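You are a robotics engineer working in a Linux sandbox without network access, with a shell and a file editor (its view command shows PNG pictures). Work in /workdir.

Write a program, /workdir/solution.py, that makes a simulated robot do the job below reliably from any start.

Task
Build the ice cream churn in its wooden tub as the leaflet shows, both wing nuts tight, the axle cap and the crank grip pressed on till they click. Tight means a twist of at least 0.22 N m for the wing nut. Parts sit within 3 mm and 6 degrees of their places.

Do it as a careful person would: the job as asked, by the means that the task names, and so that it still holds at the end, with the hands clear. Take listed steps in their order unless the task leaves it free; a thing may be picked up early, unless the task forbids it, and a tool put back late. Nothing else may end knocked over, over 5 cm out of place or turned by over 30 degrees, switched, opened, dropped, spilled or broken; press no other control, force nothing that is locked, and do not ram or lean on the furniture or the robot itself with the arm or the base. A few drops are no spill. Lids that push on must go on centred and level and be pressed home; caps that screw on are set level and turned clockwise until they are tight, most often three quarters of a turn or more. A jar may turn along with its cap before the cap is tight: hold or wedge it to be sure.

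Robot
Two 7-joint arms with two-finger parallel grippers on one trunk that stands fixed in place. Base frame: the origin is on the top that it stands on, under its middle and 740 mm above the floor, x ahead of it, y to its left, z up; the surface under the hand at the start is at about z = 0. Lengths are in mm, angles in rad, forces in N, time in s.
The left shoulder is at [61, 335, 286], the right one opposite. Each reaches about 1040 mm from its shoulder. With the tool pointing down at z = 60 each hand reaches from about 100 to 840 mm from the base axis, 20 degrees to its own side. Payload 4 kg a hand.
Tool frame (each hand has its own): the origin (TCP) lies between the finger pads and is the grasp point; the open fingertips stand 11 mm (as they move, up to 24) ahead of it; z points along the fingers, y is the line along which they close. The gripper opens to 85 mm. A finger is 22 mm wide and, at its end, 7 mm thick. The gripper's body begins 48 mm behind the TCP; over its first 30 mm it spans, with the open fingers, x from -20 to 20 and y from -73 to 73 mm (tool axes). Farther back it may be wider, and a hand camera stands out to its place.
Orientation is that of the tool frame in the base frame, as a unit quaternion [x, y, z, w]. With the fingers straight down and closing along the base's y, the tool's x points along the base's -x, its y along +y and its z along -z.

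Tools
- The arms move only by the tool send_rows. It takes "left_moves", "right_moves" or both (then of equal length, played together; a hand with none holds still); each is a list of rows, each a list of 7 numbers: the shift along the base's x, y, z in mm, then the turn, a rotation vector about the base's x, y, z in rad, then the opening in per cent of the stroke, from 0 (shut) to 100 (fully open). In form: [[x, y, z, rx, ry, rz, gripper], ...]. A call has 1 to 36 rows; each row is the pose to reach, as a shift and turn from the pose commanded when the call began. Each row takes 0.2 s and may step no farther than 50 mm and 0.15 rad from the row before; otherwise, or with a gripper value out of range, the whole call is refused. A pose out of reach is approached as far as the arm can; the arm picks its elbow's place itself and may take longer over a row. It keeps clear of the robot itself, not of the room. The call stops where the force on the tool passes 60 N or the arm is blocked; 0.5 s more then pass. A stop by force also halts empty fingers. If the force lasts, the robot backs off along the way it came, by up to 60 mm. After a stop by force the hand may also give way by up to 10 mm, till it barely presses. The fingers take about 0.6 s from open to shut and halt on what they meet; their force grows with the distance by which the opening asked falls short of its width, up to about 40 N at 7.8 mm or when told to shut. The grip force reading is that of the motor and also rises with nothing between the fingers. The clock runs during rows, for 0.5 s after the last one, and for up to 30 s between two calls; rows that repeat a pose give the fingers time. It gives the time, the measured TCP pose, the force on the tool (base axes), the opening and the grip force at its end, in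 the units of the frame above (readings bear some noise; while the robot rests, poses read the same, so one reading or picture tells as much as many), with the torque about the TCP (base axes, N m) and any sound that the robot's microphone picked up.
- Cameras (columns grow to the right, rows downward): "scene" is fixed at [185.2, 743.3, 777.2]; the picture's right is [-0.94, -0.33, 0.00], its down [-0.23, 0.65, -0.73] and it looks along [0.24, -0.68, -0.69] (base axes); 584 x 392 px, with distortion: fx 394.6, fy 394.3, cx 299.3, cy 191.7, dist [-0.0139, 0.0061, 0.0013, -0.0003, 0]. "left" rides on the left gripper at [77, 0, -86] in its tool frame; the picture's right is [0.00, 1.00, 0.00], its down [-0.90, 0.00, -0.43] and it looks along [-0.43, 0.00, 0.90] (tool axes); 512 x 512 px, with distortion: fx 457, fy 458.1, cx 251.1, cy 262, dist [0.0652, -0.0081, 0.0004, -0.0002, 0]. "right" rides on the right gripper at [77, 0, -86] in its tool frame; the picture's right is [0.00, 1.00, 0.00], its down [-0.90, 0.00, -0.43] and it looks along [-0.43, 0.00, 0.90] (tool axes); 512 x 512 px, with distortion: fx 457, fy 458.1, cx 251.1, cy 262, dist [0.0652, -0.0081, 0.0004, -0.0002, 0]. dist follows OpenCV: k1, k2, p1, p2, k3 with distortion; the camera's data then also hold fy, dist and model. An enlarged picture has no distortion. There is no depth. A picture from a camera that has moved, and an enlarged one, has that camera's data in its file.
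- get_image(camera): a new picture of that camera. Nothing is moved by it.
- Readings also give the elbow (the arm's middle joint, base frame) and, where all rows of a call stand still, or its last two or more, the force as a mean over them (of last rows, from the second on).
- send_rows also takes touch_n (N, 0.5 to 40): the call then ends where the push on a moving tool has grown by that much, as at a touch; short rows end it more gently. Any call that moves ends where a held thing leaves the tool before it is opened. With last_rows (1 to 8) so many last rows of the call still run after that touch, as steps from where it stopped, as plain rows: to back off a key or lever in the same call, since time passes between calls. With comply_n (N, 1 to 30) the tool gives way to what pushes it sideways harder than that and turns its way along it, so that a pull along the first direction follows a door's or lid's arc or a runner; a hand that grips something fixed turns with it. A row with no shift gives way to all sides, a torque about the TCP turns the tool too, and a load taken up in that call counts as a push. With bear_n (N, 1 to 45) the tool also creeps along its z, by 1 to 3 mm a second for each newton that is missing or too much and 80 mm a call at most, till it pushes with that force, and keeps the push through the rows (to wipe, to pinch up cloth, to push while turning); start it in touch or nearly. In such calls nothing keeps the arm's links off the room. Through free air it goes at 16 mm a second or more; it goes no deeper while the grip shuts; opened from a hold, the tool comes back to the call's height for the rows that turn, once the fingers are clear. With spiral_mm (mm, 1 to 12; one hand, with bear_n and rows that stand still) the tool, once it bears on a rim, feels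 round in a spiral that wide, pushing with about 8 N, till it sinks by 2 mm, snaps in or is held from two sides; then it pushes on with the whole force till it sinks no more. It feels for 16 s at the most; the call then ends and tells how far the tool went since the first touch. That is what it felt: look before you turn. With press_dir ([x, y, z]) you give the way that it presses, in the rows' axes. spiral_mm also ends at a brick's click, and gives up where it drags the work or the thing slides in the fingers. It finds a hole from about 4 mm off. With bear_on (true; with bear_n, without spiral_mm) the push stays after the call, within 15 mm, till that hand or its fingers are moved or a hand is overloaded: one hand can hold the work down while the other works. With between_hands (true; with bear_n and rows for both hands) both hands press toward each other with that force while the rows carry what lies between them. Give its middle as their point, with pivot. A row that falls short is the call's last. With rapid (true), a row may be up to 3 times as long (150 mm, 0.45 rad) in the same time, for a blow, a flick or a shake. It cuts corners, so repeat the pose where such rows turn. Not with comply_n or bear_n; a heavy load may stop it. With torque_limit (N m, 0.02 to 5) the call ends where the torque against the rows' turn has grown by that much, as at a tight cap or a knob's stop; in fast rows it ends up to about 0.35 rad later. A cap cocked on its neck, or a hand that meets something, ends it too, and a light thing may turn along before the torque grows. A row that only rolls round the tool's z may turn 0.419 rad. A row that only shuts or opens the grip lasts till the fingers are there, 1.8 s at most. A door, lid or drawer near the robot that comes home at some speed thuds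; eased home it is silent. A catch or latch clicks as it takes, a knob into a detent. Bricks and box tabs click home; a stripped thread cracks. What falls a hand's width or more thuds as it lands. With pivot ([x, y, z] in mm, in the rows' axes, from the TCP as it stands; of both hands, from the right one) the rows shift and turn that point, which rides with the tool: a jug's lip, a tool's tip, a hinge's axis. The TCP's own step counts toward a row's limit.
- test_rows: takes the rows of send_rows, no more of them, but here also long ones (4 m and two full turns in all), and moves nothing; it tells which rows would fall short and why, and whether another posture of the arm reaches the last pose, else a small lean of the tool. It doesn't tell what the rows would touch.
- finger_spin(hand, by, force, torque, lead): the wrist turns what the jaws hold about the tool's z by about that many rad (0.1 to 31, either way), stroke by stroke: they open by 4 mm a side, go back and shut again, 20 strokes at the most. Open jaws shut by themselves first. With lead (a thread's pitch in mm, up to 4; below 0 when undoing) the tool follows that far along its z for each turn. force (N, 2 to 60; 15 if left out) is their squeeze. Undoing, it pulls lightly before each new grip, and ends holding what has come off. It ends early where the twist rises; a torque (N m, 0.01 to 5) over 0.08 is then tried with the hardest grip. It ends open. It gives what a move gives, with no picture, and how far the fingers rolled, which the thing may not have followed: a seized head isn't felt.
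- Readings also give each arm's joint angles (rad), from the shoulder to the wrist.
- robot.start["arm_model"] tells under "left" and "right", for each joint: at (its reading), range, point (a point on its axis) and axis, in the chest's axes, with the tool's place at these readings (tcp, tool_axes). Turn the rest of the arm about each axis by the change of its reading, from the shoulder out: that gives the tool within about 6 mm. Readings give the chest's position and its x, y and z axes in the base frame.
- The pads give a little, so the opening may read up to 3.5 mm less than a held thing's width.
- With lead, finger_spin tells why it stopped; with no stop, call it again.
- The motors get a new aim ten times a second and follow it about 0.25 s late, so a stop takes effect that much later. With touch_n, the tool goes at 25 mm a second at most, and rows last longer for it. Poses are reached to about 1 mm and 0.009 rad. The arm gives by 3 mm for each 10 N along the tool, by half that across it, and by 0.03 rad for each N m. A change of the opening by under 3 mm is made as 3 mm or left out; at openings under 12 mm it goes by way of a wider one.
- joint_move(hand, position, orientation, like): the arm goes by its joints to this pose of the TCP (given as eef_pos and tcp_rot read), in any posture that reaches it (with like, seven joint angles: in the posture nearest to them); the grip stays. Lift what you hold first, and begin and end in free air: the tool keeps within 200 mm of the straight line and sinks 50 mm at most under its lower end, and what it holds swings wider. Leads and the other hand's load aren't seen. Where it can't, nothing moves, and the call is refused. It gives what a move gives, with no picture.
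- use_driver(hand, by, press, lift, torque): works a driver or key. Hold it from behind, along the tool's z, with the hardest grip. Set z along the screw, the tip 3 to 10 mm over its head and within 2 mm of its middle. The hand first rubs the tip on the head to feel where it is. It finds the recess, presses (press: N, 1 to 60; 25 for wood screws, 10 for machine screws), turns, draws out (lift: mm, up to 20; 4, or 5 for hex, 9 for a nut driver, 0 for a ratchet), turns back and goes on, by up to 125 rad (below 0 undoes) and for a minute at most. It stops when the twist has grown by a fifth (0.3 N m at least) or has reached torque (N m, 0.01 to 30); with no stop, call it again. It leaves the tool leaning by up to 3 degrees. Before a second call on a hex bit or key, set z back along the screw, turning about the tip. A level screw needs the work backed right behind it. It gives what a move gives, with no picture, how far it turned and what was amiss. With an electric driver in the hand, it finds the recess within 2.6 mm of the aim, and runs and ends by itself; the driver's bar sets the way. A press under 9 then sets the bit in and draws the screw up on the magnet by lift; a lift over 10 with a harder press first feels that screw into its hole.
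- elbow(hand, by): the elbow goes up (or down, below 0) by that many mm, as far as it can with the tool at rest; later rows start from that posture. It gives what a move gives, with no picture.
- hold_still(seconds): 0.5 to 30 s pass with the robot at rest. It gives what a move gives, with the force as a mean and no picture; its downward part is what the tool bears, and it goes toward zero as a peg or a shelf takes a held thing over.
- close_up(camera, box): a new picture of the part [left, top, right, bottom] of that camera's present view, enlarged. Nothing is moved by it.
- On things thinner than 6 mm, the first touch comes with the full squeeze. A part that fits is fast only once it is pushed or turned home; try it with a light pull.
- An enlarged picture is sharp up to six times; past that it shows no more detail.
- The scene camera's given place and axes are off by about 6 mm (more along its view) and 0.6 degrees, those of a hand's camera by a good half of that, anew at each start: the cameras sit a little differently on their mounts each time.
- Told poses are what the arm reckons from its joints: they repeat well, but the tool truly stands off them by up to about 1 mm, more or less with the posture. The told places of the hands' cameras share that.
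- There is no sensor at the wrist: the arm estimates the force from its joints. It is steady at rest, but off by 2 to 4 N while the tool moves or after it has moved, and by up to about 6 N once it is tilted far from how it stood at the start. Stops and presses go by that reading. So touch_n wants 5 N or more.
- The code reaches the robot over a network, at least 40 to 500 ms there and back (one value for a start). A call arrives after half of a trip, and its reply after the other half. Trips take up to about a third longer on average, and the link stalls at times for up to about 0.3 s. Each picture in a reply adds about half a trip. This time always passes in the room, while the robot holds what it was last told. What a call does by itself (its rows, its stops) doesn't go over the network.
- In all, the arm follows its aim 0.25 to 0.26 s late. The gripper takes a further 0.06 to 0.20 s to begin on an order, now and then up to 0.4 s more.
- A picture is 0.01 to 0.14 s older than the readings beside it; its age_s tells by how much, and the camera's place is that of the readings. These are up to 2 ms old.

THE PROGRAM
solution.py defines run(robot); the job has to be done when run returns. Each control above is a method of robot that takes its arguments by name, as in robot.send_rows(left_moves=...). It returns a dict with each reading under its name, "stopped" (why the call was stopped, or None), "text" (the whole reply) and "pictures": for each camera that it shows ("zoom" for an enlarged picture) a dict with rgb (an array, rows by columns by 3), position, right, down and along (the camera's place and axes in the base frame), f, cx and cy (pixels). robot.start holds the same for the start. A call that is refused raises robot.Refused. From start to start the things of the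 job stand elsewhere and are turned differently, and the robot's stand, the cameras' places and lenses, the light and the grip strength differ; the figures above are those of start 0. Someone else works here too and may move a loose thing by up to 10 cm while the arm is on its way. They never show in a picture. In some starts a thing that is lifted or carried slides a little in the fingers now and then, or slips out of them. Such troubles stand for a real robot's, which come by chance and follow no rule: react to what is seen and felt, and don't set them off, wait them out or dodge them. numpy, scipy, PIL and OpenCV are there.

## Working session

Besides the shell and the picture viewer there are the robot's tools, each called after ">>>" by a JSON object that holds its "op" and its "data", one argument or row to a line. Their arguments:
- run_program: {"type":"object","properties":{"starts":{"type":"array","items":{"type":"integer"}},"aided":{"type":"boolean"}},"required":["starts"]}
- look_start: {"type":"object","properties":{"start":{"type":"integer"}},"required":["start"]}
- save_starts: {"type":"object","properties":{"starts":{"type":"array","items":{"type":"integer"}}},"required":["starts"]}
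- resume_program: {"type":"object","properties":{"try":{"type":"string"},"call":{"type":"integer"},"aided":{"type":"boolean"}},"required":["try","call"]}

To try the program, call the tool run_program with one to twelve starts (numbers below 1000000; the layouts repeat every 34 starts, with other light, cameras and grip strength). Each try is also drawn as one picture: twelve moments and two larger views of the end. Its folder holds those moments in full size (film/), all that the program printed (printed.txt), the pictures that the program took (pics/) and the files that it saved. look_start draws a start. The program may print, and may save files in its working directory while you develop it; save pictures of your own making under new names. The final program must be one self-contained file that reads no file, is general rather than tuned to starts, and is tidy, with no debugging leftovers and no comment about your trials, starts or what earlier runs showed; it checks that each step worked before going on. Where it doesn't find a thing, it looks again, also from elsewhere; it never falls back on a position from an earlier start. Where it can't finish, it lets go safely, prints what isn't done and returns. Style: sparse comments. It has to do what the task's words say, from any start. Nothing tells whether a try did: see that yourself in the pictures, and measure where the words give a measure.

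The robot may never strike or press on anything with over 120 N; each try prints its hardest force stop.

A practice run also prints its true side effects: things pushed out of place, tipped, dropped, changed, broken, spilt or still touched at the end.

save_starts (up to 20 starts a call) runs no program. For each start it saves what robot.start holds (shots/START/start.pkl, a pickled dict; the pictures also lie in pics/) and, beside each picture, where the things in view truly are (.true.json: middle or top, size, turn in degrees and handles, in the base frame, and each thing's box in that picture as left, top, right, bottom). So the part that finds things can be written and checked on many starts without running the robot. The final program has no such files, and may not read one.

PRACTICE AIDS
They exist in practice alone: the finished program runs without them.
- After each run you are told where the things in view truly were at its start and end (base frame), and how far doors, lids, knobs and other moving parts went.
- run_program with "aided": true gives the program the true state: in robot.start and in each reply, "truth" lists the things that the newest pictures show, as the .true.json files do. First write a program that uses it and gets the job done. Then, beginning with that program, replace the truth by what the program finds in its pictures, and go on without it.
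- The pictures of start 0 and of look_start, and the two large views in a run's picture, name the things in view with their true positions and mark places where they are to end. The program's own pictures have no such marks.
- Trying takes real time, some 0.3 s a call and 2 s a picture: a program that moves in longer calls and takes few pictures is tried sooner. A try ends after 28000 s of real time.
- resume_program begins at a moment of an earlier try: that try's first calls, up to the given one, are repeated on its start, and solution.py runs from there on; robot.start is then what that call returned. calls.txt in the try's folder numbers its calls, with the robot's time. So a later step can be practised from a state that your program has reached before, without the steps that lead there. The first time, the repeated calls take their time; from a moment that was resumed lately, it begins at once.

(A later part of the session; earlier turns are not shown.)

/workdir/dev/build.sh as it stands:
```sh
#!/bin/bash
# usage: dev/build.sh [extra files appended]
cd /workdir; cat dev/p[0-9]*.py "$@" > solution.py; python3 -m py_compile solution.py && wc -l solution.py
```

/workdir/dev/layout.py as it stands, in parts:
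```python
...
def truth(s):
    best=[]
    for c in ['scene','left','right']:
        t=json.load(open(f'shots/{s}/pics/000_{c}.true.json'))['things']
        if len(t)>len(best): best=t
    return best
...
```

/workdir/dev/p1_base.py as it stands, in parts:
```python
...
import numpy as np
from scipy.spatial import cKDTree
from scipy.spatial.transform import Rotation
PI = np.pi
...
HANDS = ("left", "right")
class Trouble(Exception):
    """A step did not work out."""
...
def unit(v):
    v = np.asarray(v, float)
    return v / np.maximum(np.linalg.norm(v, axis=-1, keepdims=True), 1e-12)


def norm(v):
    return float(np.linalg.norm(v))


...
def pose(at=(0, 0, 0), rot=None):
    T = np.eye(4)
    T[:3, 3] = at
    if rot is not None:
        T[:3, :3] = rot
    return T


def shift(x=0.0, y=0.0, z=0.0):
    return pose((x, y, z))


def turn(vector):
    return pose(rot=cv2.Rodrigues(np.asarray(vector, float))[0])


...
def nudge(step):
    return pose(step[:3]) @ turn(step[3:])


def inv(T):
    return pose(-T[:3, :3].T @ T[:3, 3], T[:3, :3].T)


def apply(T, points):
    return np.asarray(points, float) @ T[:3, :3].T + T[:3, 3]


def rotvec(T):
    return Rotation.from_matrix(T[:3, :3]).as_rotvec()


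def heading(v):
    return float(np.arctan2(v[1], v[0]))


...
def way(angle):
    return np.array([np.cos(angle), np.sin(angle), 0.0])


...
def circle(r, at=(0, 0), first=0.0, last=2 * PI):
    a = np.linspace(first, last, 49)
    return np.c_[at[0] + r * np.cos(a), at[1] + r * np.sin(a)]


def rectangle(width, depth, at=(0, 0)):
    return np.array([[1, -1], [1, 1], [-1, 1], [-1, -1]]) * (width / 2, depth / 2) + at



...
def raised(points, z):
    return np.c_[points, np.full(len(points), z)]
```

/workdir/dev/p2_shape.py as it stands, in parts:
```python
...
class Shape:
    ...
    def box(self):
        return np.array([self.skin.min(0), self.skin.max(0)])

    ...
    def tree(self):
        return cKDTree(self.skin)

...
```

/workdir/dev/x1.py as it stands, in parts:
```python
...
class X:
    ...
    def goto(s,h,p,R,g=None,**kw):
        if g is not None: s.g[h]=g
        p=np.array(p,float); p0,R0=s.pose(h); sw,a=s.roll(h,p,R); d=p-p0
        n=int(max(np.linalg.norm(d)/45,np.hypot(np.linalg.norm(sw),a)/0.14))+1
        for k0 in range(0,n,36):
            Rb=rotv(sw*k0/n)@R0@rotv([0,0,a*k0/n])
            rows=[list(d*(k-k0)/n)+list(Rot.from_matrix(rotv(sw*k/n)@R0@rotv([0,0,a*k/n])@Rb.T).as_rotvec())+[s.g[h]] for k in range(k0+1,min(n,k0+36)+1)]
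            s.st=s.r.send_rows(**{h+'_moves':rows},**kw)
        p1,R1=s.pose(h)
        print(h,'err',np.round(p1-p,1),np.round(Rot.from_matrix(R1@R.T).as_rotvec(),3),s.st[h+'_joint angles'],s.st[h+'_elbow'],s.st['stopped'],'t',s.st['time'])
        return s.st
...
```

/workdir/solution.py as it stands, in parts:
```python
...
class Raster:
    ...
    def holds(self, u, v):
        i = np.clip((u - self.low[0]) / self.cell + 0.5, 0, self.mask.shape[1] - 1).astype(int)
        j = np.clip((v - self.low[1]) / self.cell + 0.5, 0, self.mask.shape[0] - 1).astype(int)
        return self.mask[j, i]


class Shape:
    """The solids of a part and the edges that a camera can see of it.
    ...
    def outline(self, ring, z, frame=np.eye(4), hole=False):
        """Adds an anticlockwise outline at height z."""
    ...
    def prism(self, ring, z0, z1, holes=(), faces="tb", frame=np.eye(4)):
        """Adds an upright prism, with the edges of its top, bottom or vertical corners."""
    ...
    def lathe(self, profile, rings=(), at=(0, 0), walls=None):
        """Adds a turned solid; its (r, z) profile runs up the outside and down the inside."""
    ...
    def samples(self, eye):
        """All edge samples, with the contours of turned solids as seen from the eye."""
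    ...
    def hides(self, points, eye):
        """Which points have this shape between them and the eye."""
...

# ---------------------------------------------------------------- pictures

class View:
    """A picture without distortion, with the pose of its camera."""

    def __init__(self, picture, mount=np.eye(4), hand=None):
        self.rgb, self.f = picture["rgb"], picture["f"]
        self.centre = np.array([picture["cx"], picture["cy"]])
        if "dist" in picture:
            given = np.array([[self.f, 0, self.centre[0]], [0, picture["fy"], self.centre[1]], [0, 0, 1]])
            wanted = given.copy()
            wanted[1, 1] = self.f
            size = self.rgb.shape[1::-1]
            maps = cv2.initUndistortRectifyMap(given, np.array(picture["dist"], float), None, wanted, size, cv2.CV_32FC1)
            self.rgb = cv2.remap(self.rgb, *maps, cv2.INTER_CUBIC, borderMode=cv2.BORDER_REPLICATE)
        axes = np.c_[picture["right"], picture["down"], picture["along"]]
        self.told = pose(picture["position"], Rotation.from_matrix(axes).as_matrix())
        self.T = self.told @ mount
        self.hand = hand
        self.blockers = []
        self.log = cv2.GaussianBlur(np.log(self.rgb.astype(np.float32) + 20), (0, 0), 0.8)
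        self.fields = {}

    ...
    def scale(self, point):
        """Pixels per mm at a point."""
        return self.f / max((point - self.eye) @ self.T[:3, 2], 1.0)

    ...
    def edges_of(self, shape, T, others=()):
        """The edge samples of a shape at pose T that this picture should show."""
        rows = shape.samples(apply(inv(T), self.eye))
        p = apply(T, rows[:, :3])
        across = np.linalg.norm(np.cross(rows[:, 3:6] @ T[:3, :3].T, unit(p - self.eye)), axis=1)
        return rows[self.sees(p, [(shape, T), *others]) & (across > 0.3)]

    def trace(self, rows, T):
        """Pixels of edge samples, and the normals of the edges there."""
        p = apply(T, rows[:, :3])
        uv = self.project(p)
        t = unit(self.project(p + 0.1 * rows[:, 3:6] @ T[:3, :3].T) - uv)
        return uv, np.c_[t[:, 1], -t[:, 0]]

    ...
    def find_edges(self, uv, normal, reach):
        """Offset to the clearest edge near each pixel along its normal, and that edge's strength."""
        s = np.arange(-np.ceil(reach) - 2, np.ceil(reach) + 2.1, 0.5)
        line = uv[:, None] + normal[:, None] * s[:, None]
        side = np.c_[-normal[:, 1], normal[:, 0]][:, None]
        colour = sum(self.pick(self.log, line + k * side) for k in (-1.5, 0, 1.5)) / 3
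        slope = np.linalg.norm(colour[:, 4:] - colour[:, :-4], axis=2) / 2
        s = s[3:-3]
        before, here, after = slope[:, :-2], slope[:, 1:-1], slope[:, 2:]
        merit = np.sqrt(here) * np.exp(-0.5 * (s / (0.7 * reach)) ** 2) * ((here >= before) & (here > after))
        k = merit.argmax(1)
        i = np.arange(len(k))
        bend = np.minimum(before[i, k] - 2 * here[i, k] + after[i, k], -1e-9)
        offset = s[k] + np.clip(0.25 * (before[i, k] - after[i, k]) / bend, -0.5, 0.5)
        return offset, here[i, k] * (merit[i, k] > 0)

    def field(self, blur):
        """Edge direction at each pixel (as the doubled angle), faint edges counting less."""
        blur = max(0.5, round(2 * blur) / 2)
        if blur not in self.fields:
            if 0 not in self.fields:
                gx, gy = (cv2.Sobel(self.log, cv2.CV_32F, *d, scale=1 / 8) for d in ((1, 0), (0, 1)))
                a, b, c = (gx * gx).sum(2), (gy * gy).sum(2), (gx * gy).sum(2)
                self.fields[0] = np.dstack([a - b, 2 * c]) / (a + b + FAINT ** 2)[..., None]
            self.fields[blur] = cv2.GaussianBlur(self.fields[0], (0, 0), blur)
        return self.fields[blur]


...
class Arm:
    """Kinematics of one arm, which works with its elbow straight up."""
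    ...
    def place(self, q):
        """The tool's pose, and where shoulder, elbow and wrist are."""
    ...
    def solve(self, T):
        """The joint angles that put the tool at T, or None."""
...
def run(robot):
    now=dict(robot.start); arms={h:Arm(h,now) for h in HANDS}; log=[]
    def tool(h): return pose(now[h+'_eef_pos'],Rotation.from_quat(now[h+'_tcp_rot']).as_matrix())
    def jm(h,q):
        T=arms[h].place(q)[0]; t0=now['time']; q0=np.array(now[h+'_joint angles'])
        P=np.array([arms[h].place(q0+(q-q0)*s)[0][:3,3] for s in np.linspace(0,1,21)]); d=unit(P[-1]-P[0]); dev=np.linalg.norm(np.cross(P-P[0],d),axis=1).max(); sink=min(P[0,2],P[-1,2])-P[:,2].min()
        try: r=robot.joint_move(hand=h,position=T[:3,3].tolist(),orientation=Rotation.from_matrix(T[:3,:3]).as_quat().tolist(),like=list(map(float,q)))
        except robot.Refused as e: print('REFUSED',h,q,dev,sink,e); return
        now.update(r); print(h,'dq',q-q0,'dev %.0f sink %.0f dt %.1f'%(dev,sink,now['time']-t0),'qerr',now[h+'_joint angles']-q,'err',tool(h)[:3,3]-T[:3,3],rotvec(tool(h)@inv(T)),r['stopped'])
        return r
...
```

```bash
cd /workdir; cat > dev/p3_parts.py <<'EOF'

def cogs(teeth, root, tip, phase=0.0):
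    tooth = np.array([(root, -2.0), (tip - 2.7, -2.0), (tip, -0.8), (tip, 0.8), (tip - 2.7, 2.0), (root, 2.0)])
    return np.concatenate([tooth @ turn(Z * 2 * PI * (k + phase) / teeth)[:2, :2].T for k in range(teeth)])


def rounded(width, depth, r):
    middles = rectangle(width - 2 * r, depth - 2 * r)
    return np.concatenate([circle(r, m, (k - 1) * PI / 2, k * PI / 2)[::12] for k, m in enumerate(middles)])


def make_block():
    s = Shape(2.5).prism(rounded(48, 22, 2.5), 0, 124, faces="b").outline(rounded(47, 21, 2.5), 124.3)
    for p in rectangle(46.8, 20.8):
        s.line((*p, 3), (*p, 122), (*np.sign(p), 0))
    return s.lathe([(0, 125), (7, 125), (7, 130.3), (6.3, 131), (0, 131)], rings=(2,))


def make_can():
    s = Shape(3.0).lathe([(0, 0), (46, 0), (46, 127.5), (44.8, 127.5), (44.8, 2), (0, 2)], rings=(1,))
    return s.outline(circle(45.4), 128)


def make_paddle():
    s = Shape(2.0).prism(rectangle(7, 7), 161, 171, faces="tv")
    s.lathe([(0, 10), (5, 10), (5, 161), (0, 161)], rings=(2,))
    s.prism(rectangle(80, 6), 0, 7, faces="t").prism(rectangle(5, 80), 0, 6, faces="t")
    for side in (1, -1):
        s.prism(rectangle(5, 5, (37.5 * side, 0)), 7, 104, faces="tv")
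        for z in (30, 62, 94):
            s.prism(rectangle(30, 8, (20 * side, 0)), z - 4, z + 4, faces="")
    return s


def make_cover():
    profile = [(41, 0), (44, 0), (44, 6), (49, 6), (49, 9), (14, 9), (14, 21), (6.1, 21), (6.1, 6), (41, 6)]
    return Shape(2.0).lathe(profile, rings=(3, 4, 5, 6, 7), walls=(5,))


def make_bridge():
    half = np.r_[circle(20, (48, 0), 0.927, PI - 0.927)[::8], circle(22, (0, 0), 0.814, PI - 0.814)[::6]]
    back = (half * (1, -1))[::-1]
    ring = np.r_[circle(16, (112, 0), -PI / 2, PI / 2)[::2], half, circle(16, (-112, 0), PI / 2, 1.5 * PI)[::2], back]
    s = Shape(2.5).prism(ring, 0, 10, [circle(4.6, (112, 0)), circle(4.6, (-112, 0)), circle(8.3)])
    s.lathe([(0, 10), (11, 10), (11, 18), (0, 18)], rings=(2,), at=(48, 0))
    return s.lathe([(0, 18), (5, 18), (5, 50), (4, 51), (0, 51)], rings=(2, 3), at=(48, 0))


def make_nut():
    s = Shape(1.0).lathe([(4.2, 0), (8, 0), (8, 10.8), (4.2, 10.8)], rings=(0, 1, 2, 3))
    wing = np.array([(7, 2), (17, 8), (19, 18), (13, 18), (7, 10)], float)
    for side in (0, PI):
        s.prism(wing, -2, 2, faces="tbv", frame=turn(Z * side) @ turn(X * PI / 2))
    return s


def make_bush():
    return Shape(1.0).lathe([(5.4, 0), (7.8, 0), (7.8, 10), (12.5, 10), (12.5, 18), (5.4, 18)], rings=(0, 1, 3, 4, 5))


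def make_small_gear():
    return Shape(1.2).prism(cogs(12, 14.2, 20.5), 0, 10, [rectangle(7.8, 7.8)])


def make_large_gear():
    s = Shape(1.5).prism(cogs(20, 26.2, 32.5, 0.5), 0, 10, [circle(5.6)])
    s.lathe([(5.6, 10), (15, 10), (15, 14), (5.6, 14)], rings=(2,))
    return s.prism(rectangle(18, 18), 14, 22, [circle(5.6)], "tv")


def make_crank():
    ring = np.r_[circle(10, (62, 0), -1.44, 1.44)[::2], circle(18, (0, 0), 1.44, 2 * PI - 1.44)[::2]]
    s = Shape(1.5).prism(ring, 0, 8, [rectangle(19.1, 19.1)])
    return s.lathe([(0, 8), (4, 8), (4, 29), (3, 30), (0, 30)], rings=(3,), at=(62, 0))


def make_cap():
    return Shape(1.0).lathe([(5, 0), (11, 0), (11, 14), (9, 16), (0, 16), (0, 12), (5, 12)], rings=(1, 2))


def make_grip():
    profile = [(4.3, 0), (10.5, 0), (9.5, 10), (13.5, 29), (13.2, 32), (9, 39), (0, 40), (0, 22), (4.3, 22)]
    return Shape(1.2).lathe(profile, rings=(0, 1, 5))


def make_tub():
    s = Shape(2.5)
    s.lathe([(0, 0), (90, 0), (93, 114), (85, 114), (82, 12), (0, 12)], walls=())
    s.lathe([(51.4, 12), (51.4, 22), (48, 22), (46.8, 20.3), (46.8, 12)], rings=(1, 3), walls=())
    for side in (1, -1):
        at = (0, 66 * side)
        s.prism(rectangle(56.4, 29, at), 12, 74.9, [rectangle(50.6, 24.3, at)], "t")
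        at = (112 * side, 0)
        s.prism(rectangle(32, 26, (108 * side, 0)), 108, 120, faces="")
        s.lathe([(0, 120), (9, 120), (9, 159), (8, 160), (0, 160)], rings=(2,), at=at)
        s.lathe([(0, 160), (4, 160), (4, 178.5), (3, 180), (0, 180)], rings=(3,), at=at, walls=(1,))
    return s


def make_leaflet():
    board = shift(0, -93, 4) @ turn(X * 0.95)
    s = Shape(8.0).prism(rectangle(420, 320, (0, 160)), -4, 0, faces="t", frame=board)
    return s.prism(rectangle(420, 193), 0, 4, faces="")


def make_finger():
    profile = np.array([(0, 0), (0, -70), (28, -70), (26, -45), (12, -20), (8, 0)], float)
    return Shape(4.0).prism(profile, -12, 12, faces="", frame=pose(rot=np.c_[Y, Z, X]))


class Kind:
    """A sort of part: its shape, the turn that maps it onto itself (0 if round), and its holds.

    A hold is the middle of the pinch, the heading of the closing line, the width,
    and how far the fingertips go past that middle.
    """

    def __init__(self, name, shape, period, holds=()):
        self.name, self.shape, self.period = name, shape, period
        self.turns = [turn(Z * a) for a in np.arange(0, 6.28, period or PI / 12)]
        self.holds = holds


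TUB = Kind("tub", make_tub(), PI)
LEAFLET = Kind("leaflet", make_leaflet(), 2 * PI)
BLOCK = Kind("freezer block", make_block(), PI, [((0, 0, 116), PI / 2, 22, 9), ((0, 0, 116), 0, 48, 9)])
CAN = Kind("cream can", make_can(), 0, [((45.4, 0, 116), 0, 2, 12)])
PADDLE = Kind("paddle", make_paddle(), PI, [((0, 0, 148), a * PI / 4, 10, 13) for a in range(4)])
COVER = Kind("cover", make_cover(), 0, [((0, 0, 16), 0, 28, 5.2)])
BRIDGE = Kind("bridge", make_bridge(), 2 * PI, [((0, 0, 5), PI / 2, 44, 3.3)])
NUT = Kind("wing nut", make_nut(), PI, [((0, 0, 13), 0, 38, 9)])
BUSH = Kind("bush", make_bush(), 0, [((0, 0, 14), 0, 25, 2.5)])
SMALL_GEAR = Kind("small gear", make_small_gear(), PI / 2, [((0, 0, 5), a * PI / 12, 40, 3.3) for a in (1, 3, 5)])
LARGE_GEAR = Kind("large gear", make_large_gear(), PI / 2, [((0, 0, 18), 0, 18, 2.8)])
CRANK = Kind("crank", make_crank(), 2 * PI, [((0, 0, 4), PI / 2, 36, 2.4)])
CAP = Kind("axle cap", make_cap(), 0, [((0, 0, 9), 0, 22, 5)])
GRIP = Kind("crank grip", make_grip(), 0, [((0, 0, 28), 0, 27, 9)])
PARTS = (BLOCK, BLOCK, CAN, PADDLE, COVER, BRIDGE, NUT, NUT, BUSH, SMALL_GEAR, LARGE_GEAR, CRANK, GRIP, CAP)
FINGER = make_finger()


class Thing:
    """One part, with its pose where that is known."""

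    def __init__(self, kind):
        self.kind, self.shape, self.name = kind, kind.shape, kind.name
        self.T = None
        self.built = False

    @property
    def middle(self):
        return apply(self.T, self.shape.box.mean(0))
EOF
cat > dev/p4_view.py <<'EOF'

# ---------------------------------------------------------------- pictures

class View:
    """A picture without distortion, with the pose of its camera."""

    def __init__(self, picture, told, mount, blockers):
        self.rgb, self.f = picture["rgb"], picture["f"]
        self.centre = np.array([picture["cx"], picture["cy"]])
        if "dist" in picture:
            lens = np.array([[self.f, 0, self.centre[0]], [0, picture["fy"], self.centre[1]], [0, 0, 1]])
            plain = lens.copy()
            plain[1, 1] = self.f
            size = self.rgb.shape[1::-1]
            maps = cv2.initUndistortRectifyMap(lens, np.array(picture["dist"], float), None, plain, size, cv2.CV_32FC1)
            self.rgb = cv2.remap(self.rgb, *maps, cv2.INTER_CUBIC, borderMode=cv2.BORDER_REPLICATE)
        self.told, self.T, self.blockers = told, told @ mount, blockers
        self.log = cv2.GaussianBlur(np.log(self.rgb.astype(np.float32) + 20), (0, 0), 0.8)
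        gx, gy = (cv2.Sobel(self.log, cv2.CV_32F, *d, scale=1 / 8) for d in ((1, 0), (0, 1)))
        a, b, c = (gx * gx).sum(2), (gy * gy).sum(2), (gx * gy).sum(2)
        self.faint = float(np.clip(3 * np.sqrt(np.percentile(a + b, 35)), 0.012, 0.04))
        self.fields = {0: np.dstack([a - b, 2 * c]) / (a + b + self.faint ** 2)[..., None]}

    @property
    def eye(self):
        return self.T[:3, 3]

    def project(self, points):
        q = (points - self.eye) @ self.T[:3, :3]
        return self.centre + self.f * q[..., :2] / np.maximum(q[..., 2:], 1.0)

    def inside(self, uv, margin=6):
        return ((uv > margin) & (uv < np.array(self.rgb.shape[1::-1]) - 1 - margin)).all(-1)

    def on_plane(self, uv, z):
        uv = np.asarray(uv, float)
        ray = np.concatenate([(uv - self.centre) / self.f, np.ones_like(uv[..., :1])], -1) @ self.T[:3, :3].T
        return self.eye + ray * ((z - self.eye[2]) / np.minimum(ray[..., 2:], -0.02))

    def scale(self, point):
        """Pixels per mm at a point."""
        return self.f / max((point - self.eye) @ self.T[:3, 2], 1.0)

    def sees(self, points, others=()):
        seen = self.inside(self.project(points))
        for shape, T in [*self.blockers, *others]:
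            back = inv(T)
            seen[seen] = ~shape.hides(apply(back, points[seen]), apply(back, self.eye))
        return seen

    def edges_of(self, shape, T, others=()):
        """The edge samples of a shape at pose T that this picture should show."""
        rows = shape.samples(apply(inv(T), self.eye))
        p = apply(T, rows[:, :3])
        across = np.linalg.norm(np.cross(rows[:, 3:6] @ T[:3, :3].T, unit(p - self.eye)), axis=1)
        return rows[self.sees(p, [(shape, T), *others]) & (across > 0.3)]

    def trace(self, rows, T):
        """Pixels of edge samples, and the normals of the edges there."""
        p = apply(T, rows[:, :3])
        uv = self.project(p)
        t = unit(self.project(p + 0.1 * rows[:, 3:6] @ T[:3, :3].T) - uv)
        return uv, np.c_[t[:, 1], -t[:, 0]]

    def pick(self, image, uv):
        uv = uv.astype(np.float32)
        return cv2.remap(image, uv[..., 0], uv[..., 1], cv2.INTER_LINEAR, borderMode=cv2.BORDER_REPLICATE)

    def find_edges(self, uv, normal, reach):
        """Offset to the clearest edge near each pixel along its normal, and that edge's strength."""
        s = np.arange(-np.ceil(reach) - 2, np.ceil(reach) + 2.1, 0.5)
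        line = uv[:, None] + normal[:, None] * s[:, None]
        side = np.c_[-normal[:, 1], normal[:, 0]][:, None]
        colour = sum(self.pick(self.log, line + k * side) for k in (-1.5, 0, 1.5)) / 3
        slope = np.linalg.norm(colour[:, 4:] - colour[:, :-4], axis=2) / 2
        s = s[3:-3]
        before, here, after = slope[:, :-2], slope[:, 1:-1], slope[:, 2:]
        merit = np.sqrt(here) * np.exp(-0.5 * (s / (0.7 * reach)) ** 2) * ((here >= before) & (here > after))
        k = merit.argmax(1)
        i = np.arange(len(k))
        bend = np.minimum(before[i, k] - 2 * here[i, k] + after[i, k], -1e-9)
        offset = s[k] + np.clip(0.25 * (before[i, k] - after[i, k]) / bend, -0.5, 0.5)
        return offset, here[i, k] * (merit[i, k] > 0)

    def measure(self, rows, T, reach):
        """For each edge sample: its place, the shift that moves it across its edge, its miss and its weight."""
        p = apply(T, rows[:, :3])
        uv, normal = self.trace(rows, T)
        scale = self.scale(p.mean(0))
        offset, strength = self.find_edges(uv, normal, max(reach * scale, 1.5))
        slope = np.stack([((self.project(p + 0.01 * e) - uv) * normal).sum(1) / 0.01 for e in np.eye(3)], 1)
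        weight = strength ** 2 / (strength ** 2 + self.faint ** 2) * self.inside(uv)
        return p, slope / scale, offset / scale, weight

    def field(self, blur):
        """Edge direction at each pixel (as the doubled angle), faint edges counting less."""
        blur = max(0.5, round(2 * blur) / 2)
        if blur not in self.fields:
            self.fields[blur] = cv2.GaussianBlur(self.fields[0], (0, 0), blur)
        return self.fields[blur]

    def agreement(self, uv, normal, blur):
        """How well the picture has edges at these pixels with these normals, from -1 to 1."""
        found = self.pick(self.field(blur), uv)
        doubled = np.c_[normal[:, 0] ** 2 - normal[:, 1] ** 2, 2 * normal[:, 0] * normal[:, 1]]
        return (found * doubled).sum(2).mean(1)

    def score(self, shape, T, others=()):
        rows = self.edges_of(shape, T, others)
        if len(rows) < 12:
            return 0.0
        uv, normal = self.trace(rows, T)
        return float(self.agreement(uv[None], normal, 0.15 * self.scale(T[:3, 3]))[0])


def twist_columns(frame, points, slope):
    """How the misses change with a small shift and turn in the given frame."""
    local = slope @ frame[:3, :3]
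    return np.c_[local, np.cross(apply(inv(frame), points), local)]


def robust_step(A, miss, weight, sigma, state, reach):
    """A least-squares step that ignores outliers and is drawn toward a zero state."""
    step, prior = np.zeros(len(sigma)), 1 / np.maximum(sigma, 1e-7) ** 2
    for width in (2, 1, 0.5, 0.35):
        w = weight / (1 + ((miss - A @ step) / (width * reach)) ** 2) ** 2
        step = np.linalg.solve(A.T @ (A * w[:, None]) + np.diag(prior), A.T @ (w * miss) - prior * state)
    return step


def refine(view, shape, T, sigma, reach=3.0, others=(), frame=None):
    """Fits a pose to the edges in a picture; sigma tells how free it is in the frame's six ways."""
    frame = pose(T[:3, 3]) if frame is None else frame
    state, fitted, rows = np.zeros(6), T, None
    for k, span in enumerate(np.geomspace(reach, max(0.6, 1.2 / view.scale(T[:3, 3])), 6)):
        rows = view.edges_of(shape, fitted, others) if k % 3 == 0 else rows
        if len(rows) < 12:
            return T
        p, slope, miss, weight = view.measure(rows, fitted, span)
        weight *= EDGE_TRUST / len(rows)
        state += robust_step(twist_columns(frame, p, slope), miss, weight, np.array(sigma, float), state, span)
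        fitted = frame @ nudge(state) @ inv(frame) @ T
    return fitted


EDGE_TRUST = 300.0
ON_TABLE = (20, 20, 0, 0, 0, 1)
EOF
cat > dev/p6_rig.py <<'EOF'

def finger_tip(width):
    """How far the fingertips stand ahead of the TCP at this opening."""
    return np.sqrt(57.15 ** 2 - (width / 2 - 4.9) ** 2) - 32.44


@functools.cache
def gripper_balls(width):
    """Balls (x, y, z, radius) in the tool frame that fill the gripper, its camera and the wrist."""
    half, tip = width / 2, finger_tip(width)
    finger = [(x, half + 3.5, tip - back, 4) for x in (-7.5, 0, 7.5) for back in (4, 11, 18)]
    finger += [(x, half + out, tip - back, r) for x in (-6, 6) for out, back, r in ((6, 26, 7), (10, 35, 10))]
    finger += [(0, half + 15, tip - 48, 16), (0, 42 + half / 3, -64, 18), (0, 24, -68, 21), (0, 20, -100, 38)]
    body = [(0, 0, -68, 21), (75, 0, -95, 28), (45, 0, -110, 28), (0, 0, -135, 42), (0, 0, -185, 78), (0, 0, -260, 50)]
    return np.r_[finger, np.multiply(finger, (1, -1, 1, 1)), body]


def moved_balls(T, balls):
    return np.c_[apply(T, balls[:, :3]), balls[:, 3]]


def strung(a, b, r, count):
    return raised(np.linspace(a, b, count), r)


TRUNK = np.r_[strung((0, 0, 0), (0, 0, 70), 50, 4), strung((-90, 0, 110), (50, 0, 110), 38, 7),
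              strung((-50, 0, 130), (-150, 0, 850), 28, 26), [(-170, 0, 950, 110)]]
FOLDED = np.array([0, -0.3, 0, 0.5, 0, 1.2, 0])
STROKE = 85.2


class Rig:
    """The two arms, moved clear of all that is known to stand in the room."""

    def __init__(self, robot):
        self.robot, self.now = robot, dict(robot.start)
        self.arms = {h: Arm(h, robot.start) for h in HANDS}
        self.lens = {h: robot.start["pictures"][h] for h in HANDS}
        self.camera = {h: inv(self.tool(h)) @ pose(p["position"], self.axes_of(p)) for h, p in self.lens.items()}
        self.mount = {h: np.eye(4) for h in HANDS}
        self.opening = {h: STROKE for h in HANDS}
        self.folded = set()
        self.things = []
        self.wall = None
        self.held = self.hold = None

    def call(self, name, **arguments):
        try:
            reply = getattr(self.robot, name)(**arguments)
        except self.robot.Refused as refusal:
            raise Trouble(f"{name} was refused: {refusal}")
        self.now.update(reply)
        return reply

    def tool(self, hand):
        return pose(self.now[hand + "_eef_pos"], Rotation.from_quat(self.now[hand + "_tcp_rot"]).as_matrix())

    def joints(self, hand):
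        return np.array(self.now[hand + "_joint angles"])

    def width(self, hand):
        return self.now[hand + "_grip_width"]

    @staticmethod
    def axes_of(picture):
        return Rotation.from_matrix(np.c_[picture["right"], picture["down"], picture["along"]]).as_matrix()

    def scenery(self, *but):
        """Shapes and poses of all known things that are not in the hand."""
        return [(t.shape, t.T) for t in self.things if t.T is not None and t is not self.held and t not in but]

    def clearance(self, hand, balls, but=(), floor=0.0):
        """The least distance of these balls from the room, the trunk and the other arm."""
        centres, radii = balls[:, :3], balls[:, 3]
        gap = min((centres[:, 2] - radii).min() - floor, 60.0)
        if self.wall is not None:
            gap = min(gap, (-apply(inv(self.wall), centres)[:, 1] - radii).min())
        other = HANDS[hand == "left"]
        fixed = [TRUNK] + [strung(a.root[:3, 3] * (1, 1, 0), a.root[:3, 3], 56, 8) for a in self.arms.values()]
        fixed = np.concatenate(fixed + [self.arm_balls(other, FOLDED)])
        gap = min(gap, (cdist(centres, fixed[:, :3]) - radii[:, None] - fixed[:, 3]).min())
        for shape, T in self.scenery(*but):
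            local = apply(inv(T), centres)
            near = np.linalg.norm(local - np.clip(local, *shape.box), axis=1) - radii < gap
            if near.any():
                gap = min(gap, (shape.tree.query(local[near])[0] - radii[near]).min())
        return gap

    def arm_balls(self, hand, q, opening=STROKE):
        T, (shoulder, elbow, wrist) = self.arms[hand].place(q)
        links = strung((shoulder + elbow) / 2, elbow, 58, 5), strung(elbow, wrist, 56, 7)
        return np.concatenate([*links, moved_balls(T, gripper_balls(round(opening)))])

    def way_clearance(self, hand, stops):
        """The least clearance of the arm and its load between these postures."""
        balls = []
        for a, b in zip(stops, stops[1:] + stops[-1:]):
            count = int(abs(b - a) @ (40, 40, 25, 30, 15, 15, 5)) + 1
            for q in np.linspace(a, b, count, endpoint=False):
                balls.append(self.arm_balls(hand, q, self.width(hand)))
                if self.held:
                    balls.append(raised(apply(self.arms[hand].place(q)[0] @ self.hold, self.held.shape.sparse), 3))
        return self.clearance(hand, np.concatenate(balls))

    def lifted(self, hand, q, level):
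        """A posture with the tool higher up and, if need be, nearer."""
        arm = self.arms[hand]
        T = arm.place(q)[0]
        inward = way(heading(arm.root[:3, 3] - T[:3, 3]))
        for back in (0, 30, 60, 100, 150, 220):
            higher = arm.solve(pose(inward * back + Z * max(level - T[2, 3], 0)) @ T)
            if higher is not None and abs(higher - q).max() < 1.6:
                return higher
        return q

    def route(self, hand, start, goal):
        """The lowest way between two postures that keeps well clear."""
        wanted = min(30, *(self.way_clearance(hand, [q]) - 3 for q in (start, goal)))
        low = min(self.arms[hand].place(q)[0][2, 3] for q in (start, goal))
        best = -np.inf, None
        for rise in (0, 50, 100, 160, 230, 320, 420):
            stops = [self.lifted(hand, q, low + rise) for q in (start, goal) if self.arms[hand].place(q)[0][2, 3] < low + rise]
            stops = [start, *stops, goal]
            gap = self.way_clearance(hand, stops)
            if gap >= wanted:
                return stops
            best = max(best, (gap, stops), key=lambda option: option[0])
        if best[0] < min(wanted, 5):
            raise Trouble("there is no clear way")
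        return best[1]

    def swing_to(self, hand, goal):
        """A joint move, in as many pieces as keep the tool near a straight line."""
        arm, start = self.arms[hand], self.joints(hand)
        path = np.array([arm.place(q)[0][:3, 3] for q in np.linspace(start, goal, 9)])
        stray = np.linalg.norm(path - np.linspace(path[0], path[-1], 9), axis=1).max()
        if stray > 130 or path[:, 2].min() < path[[0, -1], 2].min() - 25:
            self.swing_to(hand, (start + goal) / 2)
            return self.swing_to(hand, goal)
        T = arm.place(goal)[0]
        quaternion = Rotation.from_matrix(T[:3, :3]).as_quat()
        self.call("joint_move", hand=hand, position=T[:3, 3].tolist(), orientation=quaternion.tolist(), like=goal.tolist())
        self.check_move()

    def check_move(self):
        if self.now["stopped"]:
            raise Trouble(f"the arm stopped: {self.now['stopped']}")

    def go(self, hand, goal):
        for q in self.route(hand, self.joints(hand), goal)[1:]:
            if abs(q - self.joints(hand)).max() > 0.004:
                self.swing_to(hand, q)

    def fold(self, hand):
        if hand not in self.folded:
            self.go(hand, np.r_[FOLDED[:6], np.clip(self.joints(hand)[6], -2.8, 2.8)])
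            self.folded.add(hand)

    def travel(self, hand, T):
        """Takes the tool to T through free air, with the other arm folded away."""
        goal = self.arms[hand].solve(T)
        if goal is None:
            raise Trouble("a pose is out of reach")
        self.fold(HANDS[hand == "left"])
        self.folded.discard(hand)
        self.go(hand, goal)

    def rows(self, hand, rows, **options):
        percent = float(np.clip(100 * self.opening[hand] / STROKE, 0, 100))
        return self.call("send_rows", **{hand + "_moves": [[*map(float, row), percent] for row in rows]}, **options)

    def glide(self, hand, T, pace=25.0, **options):
        """Takes the tool to T along a straight line."""
        here = self.tool(hand)
        step = np.r_[T[:3, 3] - here[:3, 3], rotvec(T @ inv(here))]
        count = min(int(max(norm(step[:3]) / pace, norm(step[3:]) / 0.12)) + 1, 36)
        return self.rows(hand, np.linspace(0, step, count + 1)[1:], **options)

    def set_fingers(self, hand, opening):
        self.opening[hand] = opening
        self.rows(hand, np.zeros((1, 6)))

    def eye_pose(self, hand):
        return self.tool(hand) @ self.camera[hand] @ self.mount[hand]

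    def view(self, hand, around=None):
        """A picture from the hand's camera, enlarged round the given points if there are any."""
        if around is None:
            picture = self.robot.get_image(camera=hand)["pictures"][hand]
        else:
            lens, q = self.lens[hand], apply(inv(self.eye_pose(hand)), around)
            uv = (lens["cx"], lens["cy"]) + lens["f"] * q[:, :2] / np.maximum(q[:, 2:], 20)
            full = min(lens["rgb"].shape[:2])
            side = int(np.clip(1.15 * np.ptp(uv, axis=0).max() + 20, full / 5, full))
            left, top = (int(c) for c in np.clip((uv.min(0) + uv.max(0) - side) / 2, 0, full - side))
            picture = self.robot.close_up(camera=hand, box=[left, top, left + side, top + side])["pictures"]["zoom"]
        tool = pose(self.tool(hand)[:3, 3], self.axes_of(picture) @ self.camera[hand][:3, :3].T)
        width = self.width(hand)
        blockers = [(FINGER, tool @ turn(Z * a) @ shift(0, width / 2, finger_tip(width))) for a in (0, PI)]
        view = View(picture, tool @ self.camera[hand], self.mount[hand], blockers)
        view.tool = tool
        return view

    def vantage(self, hand, eye, target, roll=0.0):
        """The tool pose that looks from eye to target, with the picture's top away from the arm's base."""
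        along = unit(np.subtract(target, eye))
        right = unit(np.cross(along, way(heading(eye - self.arms[hand].root[:3, 3]) + roll)))
        return pose(eye, np.c_[right, np.cross(along, right), along]) @ inv(self.camera[hand])
EOF
sed -i 's/from scipy.spatial import cKDTree/from scipy.spatial import cKDTree\nfrom scipy.spatial.distance import cdist/' dev/p1_base.py
cat > dev/d_aid.py <<'EOF'

import pickle, time
np.set_printoptions(precision=2,suppress=True,linewidth=200)
TRUTH_NAMES={'freezer block':BLOCK,'cream can':CAN,'churn paddle':PADDLE,'clear churn cover':COVER,'churn bridge':BRIDGE,'brass bush':BUSH,'small gear':SMALL_GEAR,'large gear':LARGE_GEAR,'crank arm':CRANK,'wing nut':NUT,'axle cap':CAP,'wooden crank grip':GRIP,'churn tub':TUB,'leaflet':LEAFLET}
def truth_pose(t):
    k=TRUTH_NAMES[t['name']]; R=turn(Z*np.radians(t['yaw']))
    if k is GRIP and t['tilt']>45: R=R@turn(-Y*np.radians(t['tilt']))
    mid=k.shape.box.mean(0)
    if k is LEAFLET: mid=np.array([0,0,133])
    T=pose(t['centre'])@R@pose(-mid)
    if abs(t['foot_top_z'][0])<1 and t['tilt']<5: T[2,3]=0
    return k,T
def show(T): return np.r_[T[:3,3],np.degrees(rotvec(T))]
EOF
cat > dev/e2.py <<'EOF'

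def run(robot):
    rig=Rig(robot); log=[]
    def pic(h,tag,around=None):
        v=rig.view(h,around); log.append(dict(tag=tag,hand=h,rgb=v.rgb,f=v.f,centre=v.centre,told=v.told,tool=v.tool,width=rig.width(h)))
    def look(h,eye,tgt,roll=0):
        T=rig.vantage(h,np.array(eye,float),np.array(tgt,float),roll)
        if rig.arms[h].solve(T) is None: return False
        rig.travel(h,T); return True
    h='left'
    look(h,(400,20,700),(400,0,0)); pic(h,'first')
    tr=rig.now['truth'] if 'truth' in rig.now else robot.start['truth']
    for t in tr:
        k,T=truth_pose(t); th=Thing(k); th.T=T; rig.things.append(th)
    print([t.name for t in rig.things])
    tub=[t for t in rig.things if t.kind is TUB][0].T
    lf=[t for t in rig.things if t.kind is LEAFLET]
    rig.wall=tub@shift(0,490,0)
    if look(h,(400,20,650),apply(tub,(0,390,130))): pic(h,'leaf')
    else: print('no leaf view')
    for x,y in ((-250,170),(-250,-140),(250,-140),(250,170)):
        tgt=apply(tub,(x,y,0)); done=False
        for back in (0,100,200,300,400):
            for hh in (h,HANDS[h=='left']) if back>200 else (h,):
                eye=tgt+Z*560+back*way(heading(np.array([400,0,0])-tgt))
                if not done and look(hh,eye,tgt): done=True; h=hh; pic(h,'grid'); print('grid',x,y,h,back,rig.now['time'])
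    pickle.dump(dict(log=log,truth=tr),open('log.pkl','wb'))
EOF
dev/build.sh dev/d_aid.py dev/e2.py
cat > dev/fake.py <<'EOF'
import pickle, numpy as np, sys
sys.path.insert(0,'dev')
from layout import truth
class Fake:
    class Refused(Exception): pass
    def __init__(s,n,M):
        s.M=M; s.start=pickle.load(open(f'shots/{n}/start.pkl','rb')); s.start['truth']=truth(n); s.now=dict(s.start); s.arms={h:M.Arm(h,s.start) for h in M.HANDS}; s.moves=[]
    def put(s,hand,q):
        T=s.arms[hand].place(np.array(q))[0]
        s.now.update({hand+'_joint angles':list(q),hand+'_eef_pos':T[:3,3],hand+'_tcp_rot':s.M.Rotation.from_matrix(T[:3,:3]).as_quat()})
    def joint_move(s,hand,position,orientation,like):
        s.moves.append((hand,np.array(s.now[hand+'_joint angles']),np.array(like)))
        s.now['time']+=1+3*abs(np.array(like)-s.now[hand+'_joint angles']).max(); s.put(hand,like); return dict(s.now)
    def get_image(s,camera): return s.start
EOF
cat > dev/t.py <<'EOF'
import sys,time,os; sys.path[:0]=['dev','.']
import solution as M, numpy as np
from fake import Fake
for n in range(34):
    f=Fake(n,M); t=time.time()
    try: M.run(f)
    except M.Trouble as e: print(n,'TROUBLE',e)
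    rig=M.Rig(f); tub=[M.truth_pose(t)[1] for t in f.start['truth'] if 'tub' in t['name']][0]; rig.wall=tub@M.shift(0,525,0)
    print('==',n,round(time.time()-t,1),[round(rig.way_clearance(h,[a,b])) for h,a,b in f.moves])
os.remove('log.pkl')
EOF
python3 dev/t.py | grep -v "^\['" | awk '/^grid/{printf "%s%s ",substr($4,1,1),$5; t=$6; next}{printf "t=%d %s\n",t,$0}'
```

```text
859 solution.py
l0 l100 l0 l0 t=30 == 0 0.3 [60, 60, 60, 60, 60, 60, 60, 60]
l0 l100 l0 l0 t=29 == 1 0.3 [60, 60, 60, 60, 60, 60, 60, 60]
l0 l200 l0 l0 t=28 == 2 0.3 [60, 60, 60, 60, 60, 60, 60, 60]
l0 l100 l0 l0 t=30 == 3 0.3 [60, 60, 60, 60, 60, 60, 60, 60]
l0 l200 l0 l0 t=28 == 4 0.3 [60, 60, 60, 60, 60, 60, 60, 60]
l100 l100 l0 l0 t=33 == 5 0.3 [60, 60, 60, 60, 60, 60, 60, 60]
l0 l0 l200 l100 t=25 == 6 0.3 [60, 60, 60, 60, 60, 60, 60, 60]
l0 l100 l0 l0 t=30 == 7 0.3 [60, 60, 60, 60, 60, 60, 60, 60]
l100 l100 l0 l0 t=33 == 8 0.3 [26, 60, 60, 60, 60, 60, 60, 60]
l0 l100 l0 l100 t=29 == 9 0.3 [60, 60, 60, 60, 60, 60, 60, 60]
l0 l100 l0 l0 t=31 == 10 0.3 [60, 60, 60, 60, 60, 60, 60]
l0 l200 l0 l0 t=28 == 11 0.3 [60, 60, 60, 60, 60, 60, 60, 60]
l0 l200 l0 l0 t=29 == 12 0.3 [60, 60, 60, 60, 60, 60, 60, 60]
l0 l0 l200 l100 t=26 == 13 0.3 [60, 60, 60, 60, 60, 60, 60, 60]
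l0 l100 l0 l0 t=28 == 14 0.3 [60, 60, 60, 60, 60, 60, 60, 60]
l0 l200 l0 l0 t=29 == 15 0.3 [60, 60, 60, 60, 60, 60, 60, 60]
l0 l0 l100 l200 t=29 == 16 0.3 [60, 60, 60, 60, 60, 60, 60, 60]
l0 l0 l200 l100 t=26 == 17 0.3 [60, 60, 17, 60, 9, 9, 60, 60]
l0 l0 l100 l100 t=29 == 18 0.3 [60, 60, 56, 60, 25, 25, 60, 60]
l0 l0 l100 l100 t=28 == 19 0.3 [60, 60, 13, 60, 26, 26, 60, 60]
l100 l100 l0 l0 t=33 == 20 0.3 [60, 60, 60, 60, 60, 60, 60, 60]
l0 l100 l0 l100 t=28 == 21 0.3 [60, 60, 60, 60, 60, 60, -18, -18]
l0 l100 l0 l100 t=29 == 22 0.3 [60, 60, 60, 60, 60, 60, 60, 60]
l0 l100 l0 l0 t=29 == 23 0.3 [60, 60, 60, 60, 60, 60, 60, 60]
l0 l0 l100 l100 t=29 == 24 0.3 [60, 60, 60, 60, 25, 25, 60, 60]
l0 l0 l100 l100 t=28 == 25 0.3 [60, 60, 60, 60, 60, 60, 60, 60]
l0 l0 l200 l100 t=26 == 26 0.3 [60, 60, 60, 60, 60, 60, 60, 60]
l0 l200 l0 l0 t=29 == 27 0.3 [60, 60, 60, 60, 60, 60, 60, 60]
l0 l0 l200 l100 t=25 == 28 0.3 [60, 60, 60, 60, 60, 60, 60, 60]
l0 l100 l0 l100 t=29 == 29 0.3 [60, 60, 60, 60, 60, 60, 60, 60]
l0 l200 l0 l0 t=28 == 30 0.3 [60, 60, 60, 60, 60, 60, 60, 60]
l0 l200 l0 l0 t=28 == 31 0.3 [60, 60, 60, 60, 60, 60, 60, 60]
l0 l0 l200 l100 t=25 == 32 0.3 [60, 60, 60, 60, 60, 60, 60, 60]
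l100 l100 l0 l0 t=33 == 33 0.3 [60, 60, 60, 60, 60, 60, 60, 60]
```

```bash
cd /workdir; sed -i 's/        if rig.arms\[h\].solve(T) is None: return False/        q=rig.arms[h].solve(T)\n        if q is None or rig.way_clearance(h,[q])<20: return False/' dev/e2.py; sed -i 's/rig.wall=tub@shift(0,490,0)/rig.wall=tub@shift(0,500,0)/' dev/e2.py; sed -i "s/print(\[t.name for t in rig.things\])//; s/; print('grid',x,y,h,back,rig.now\['time'\])//" dev/e2.py; dev/build.sh dev/d_aid.py dev/e2.py
```

```text
860 solution.py
```

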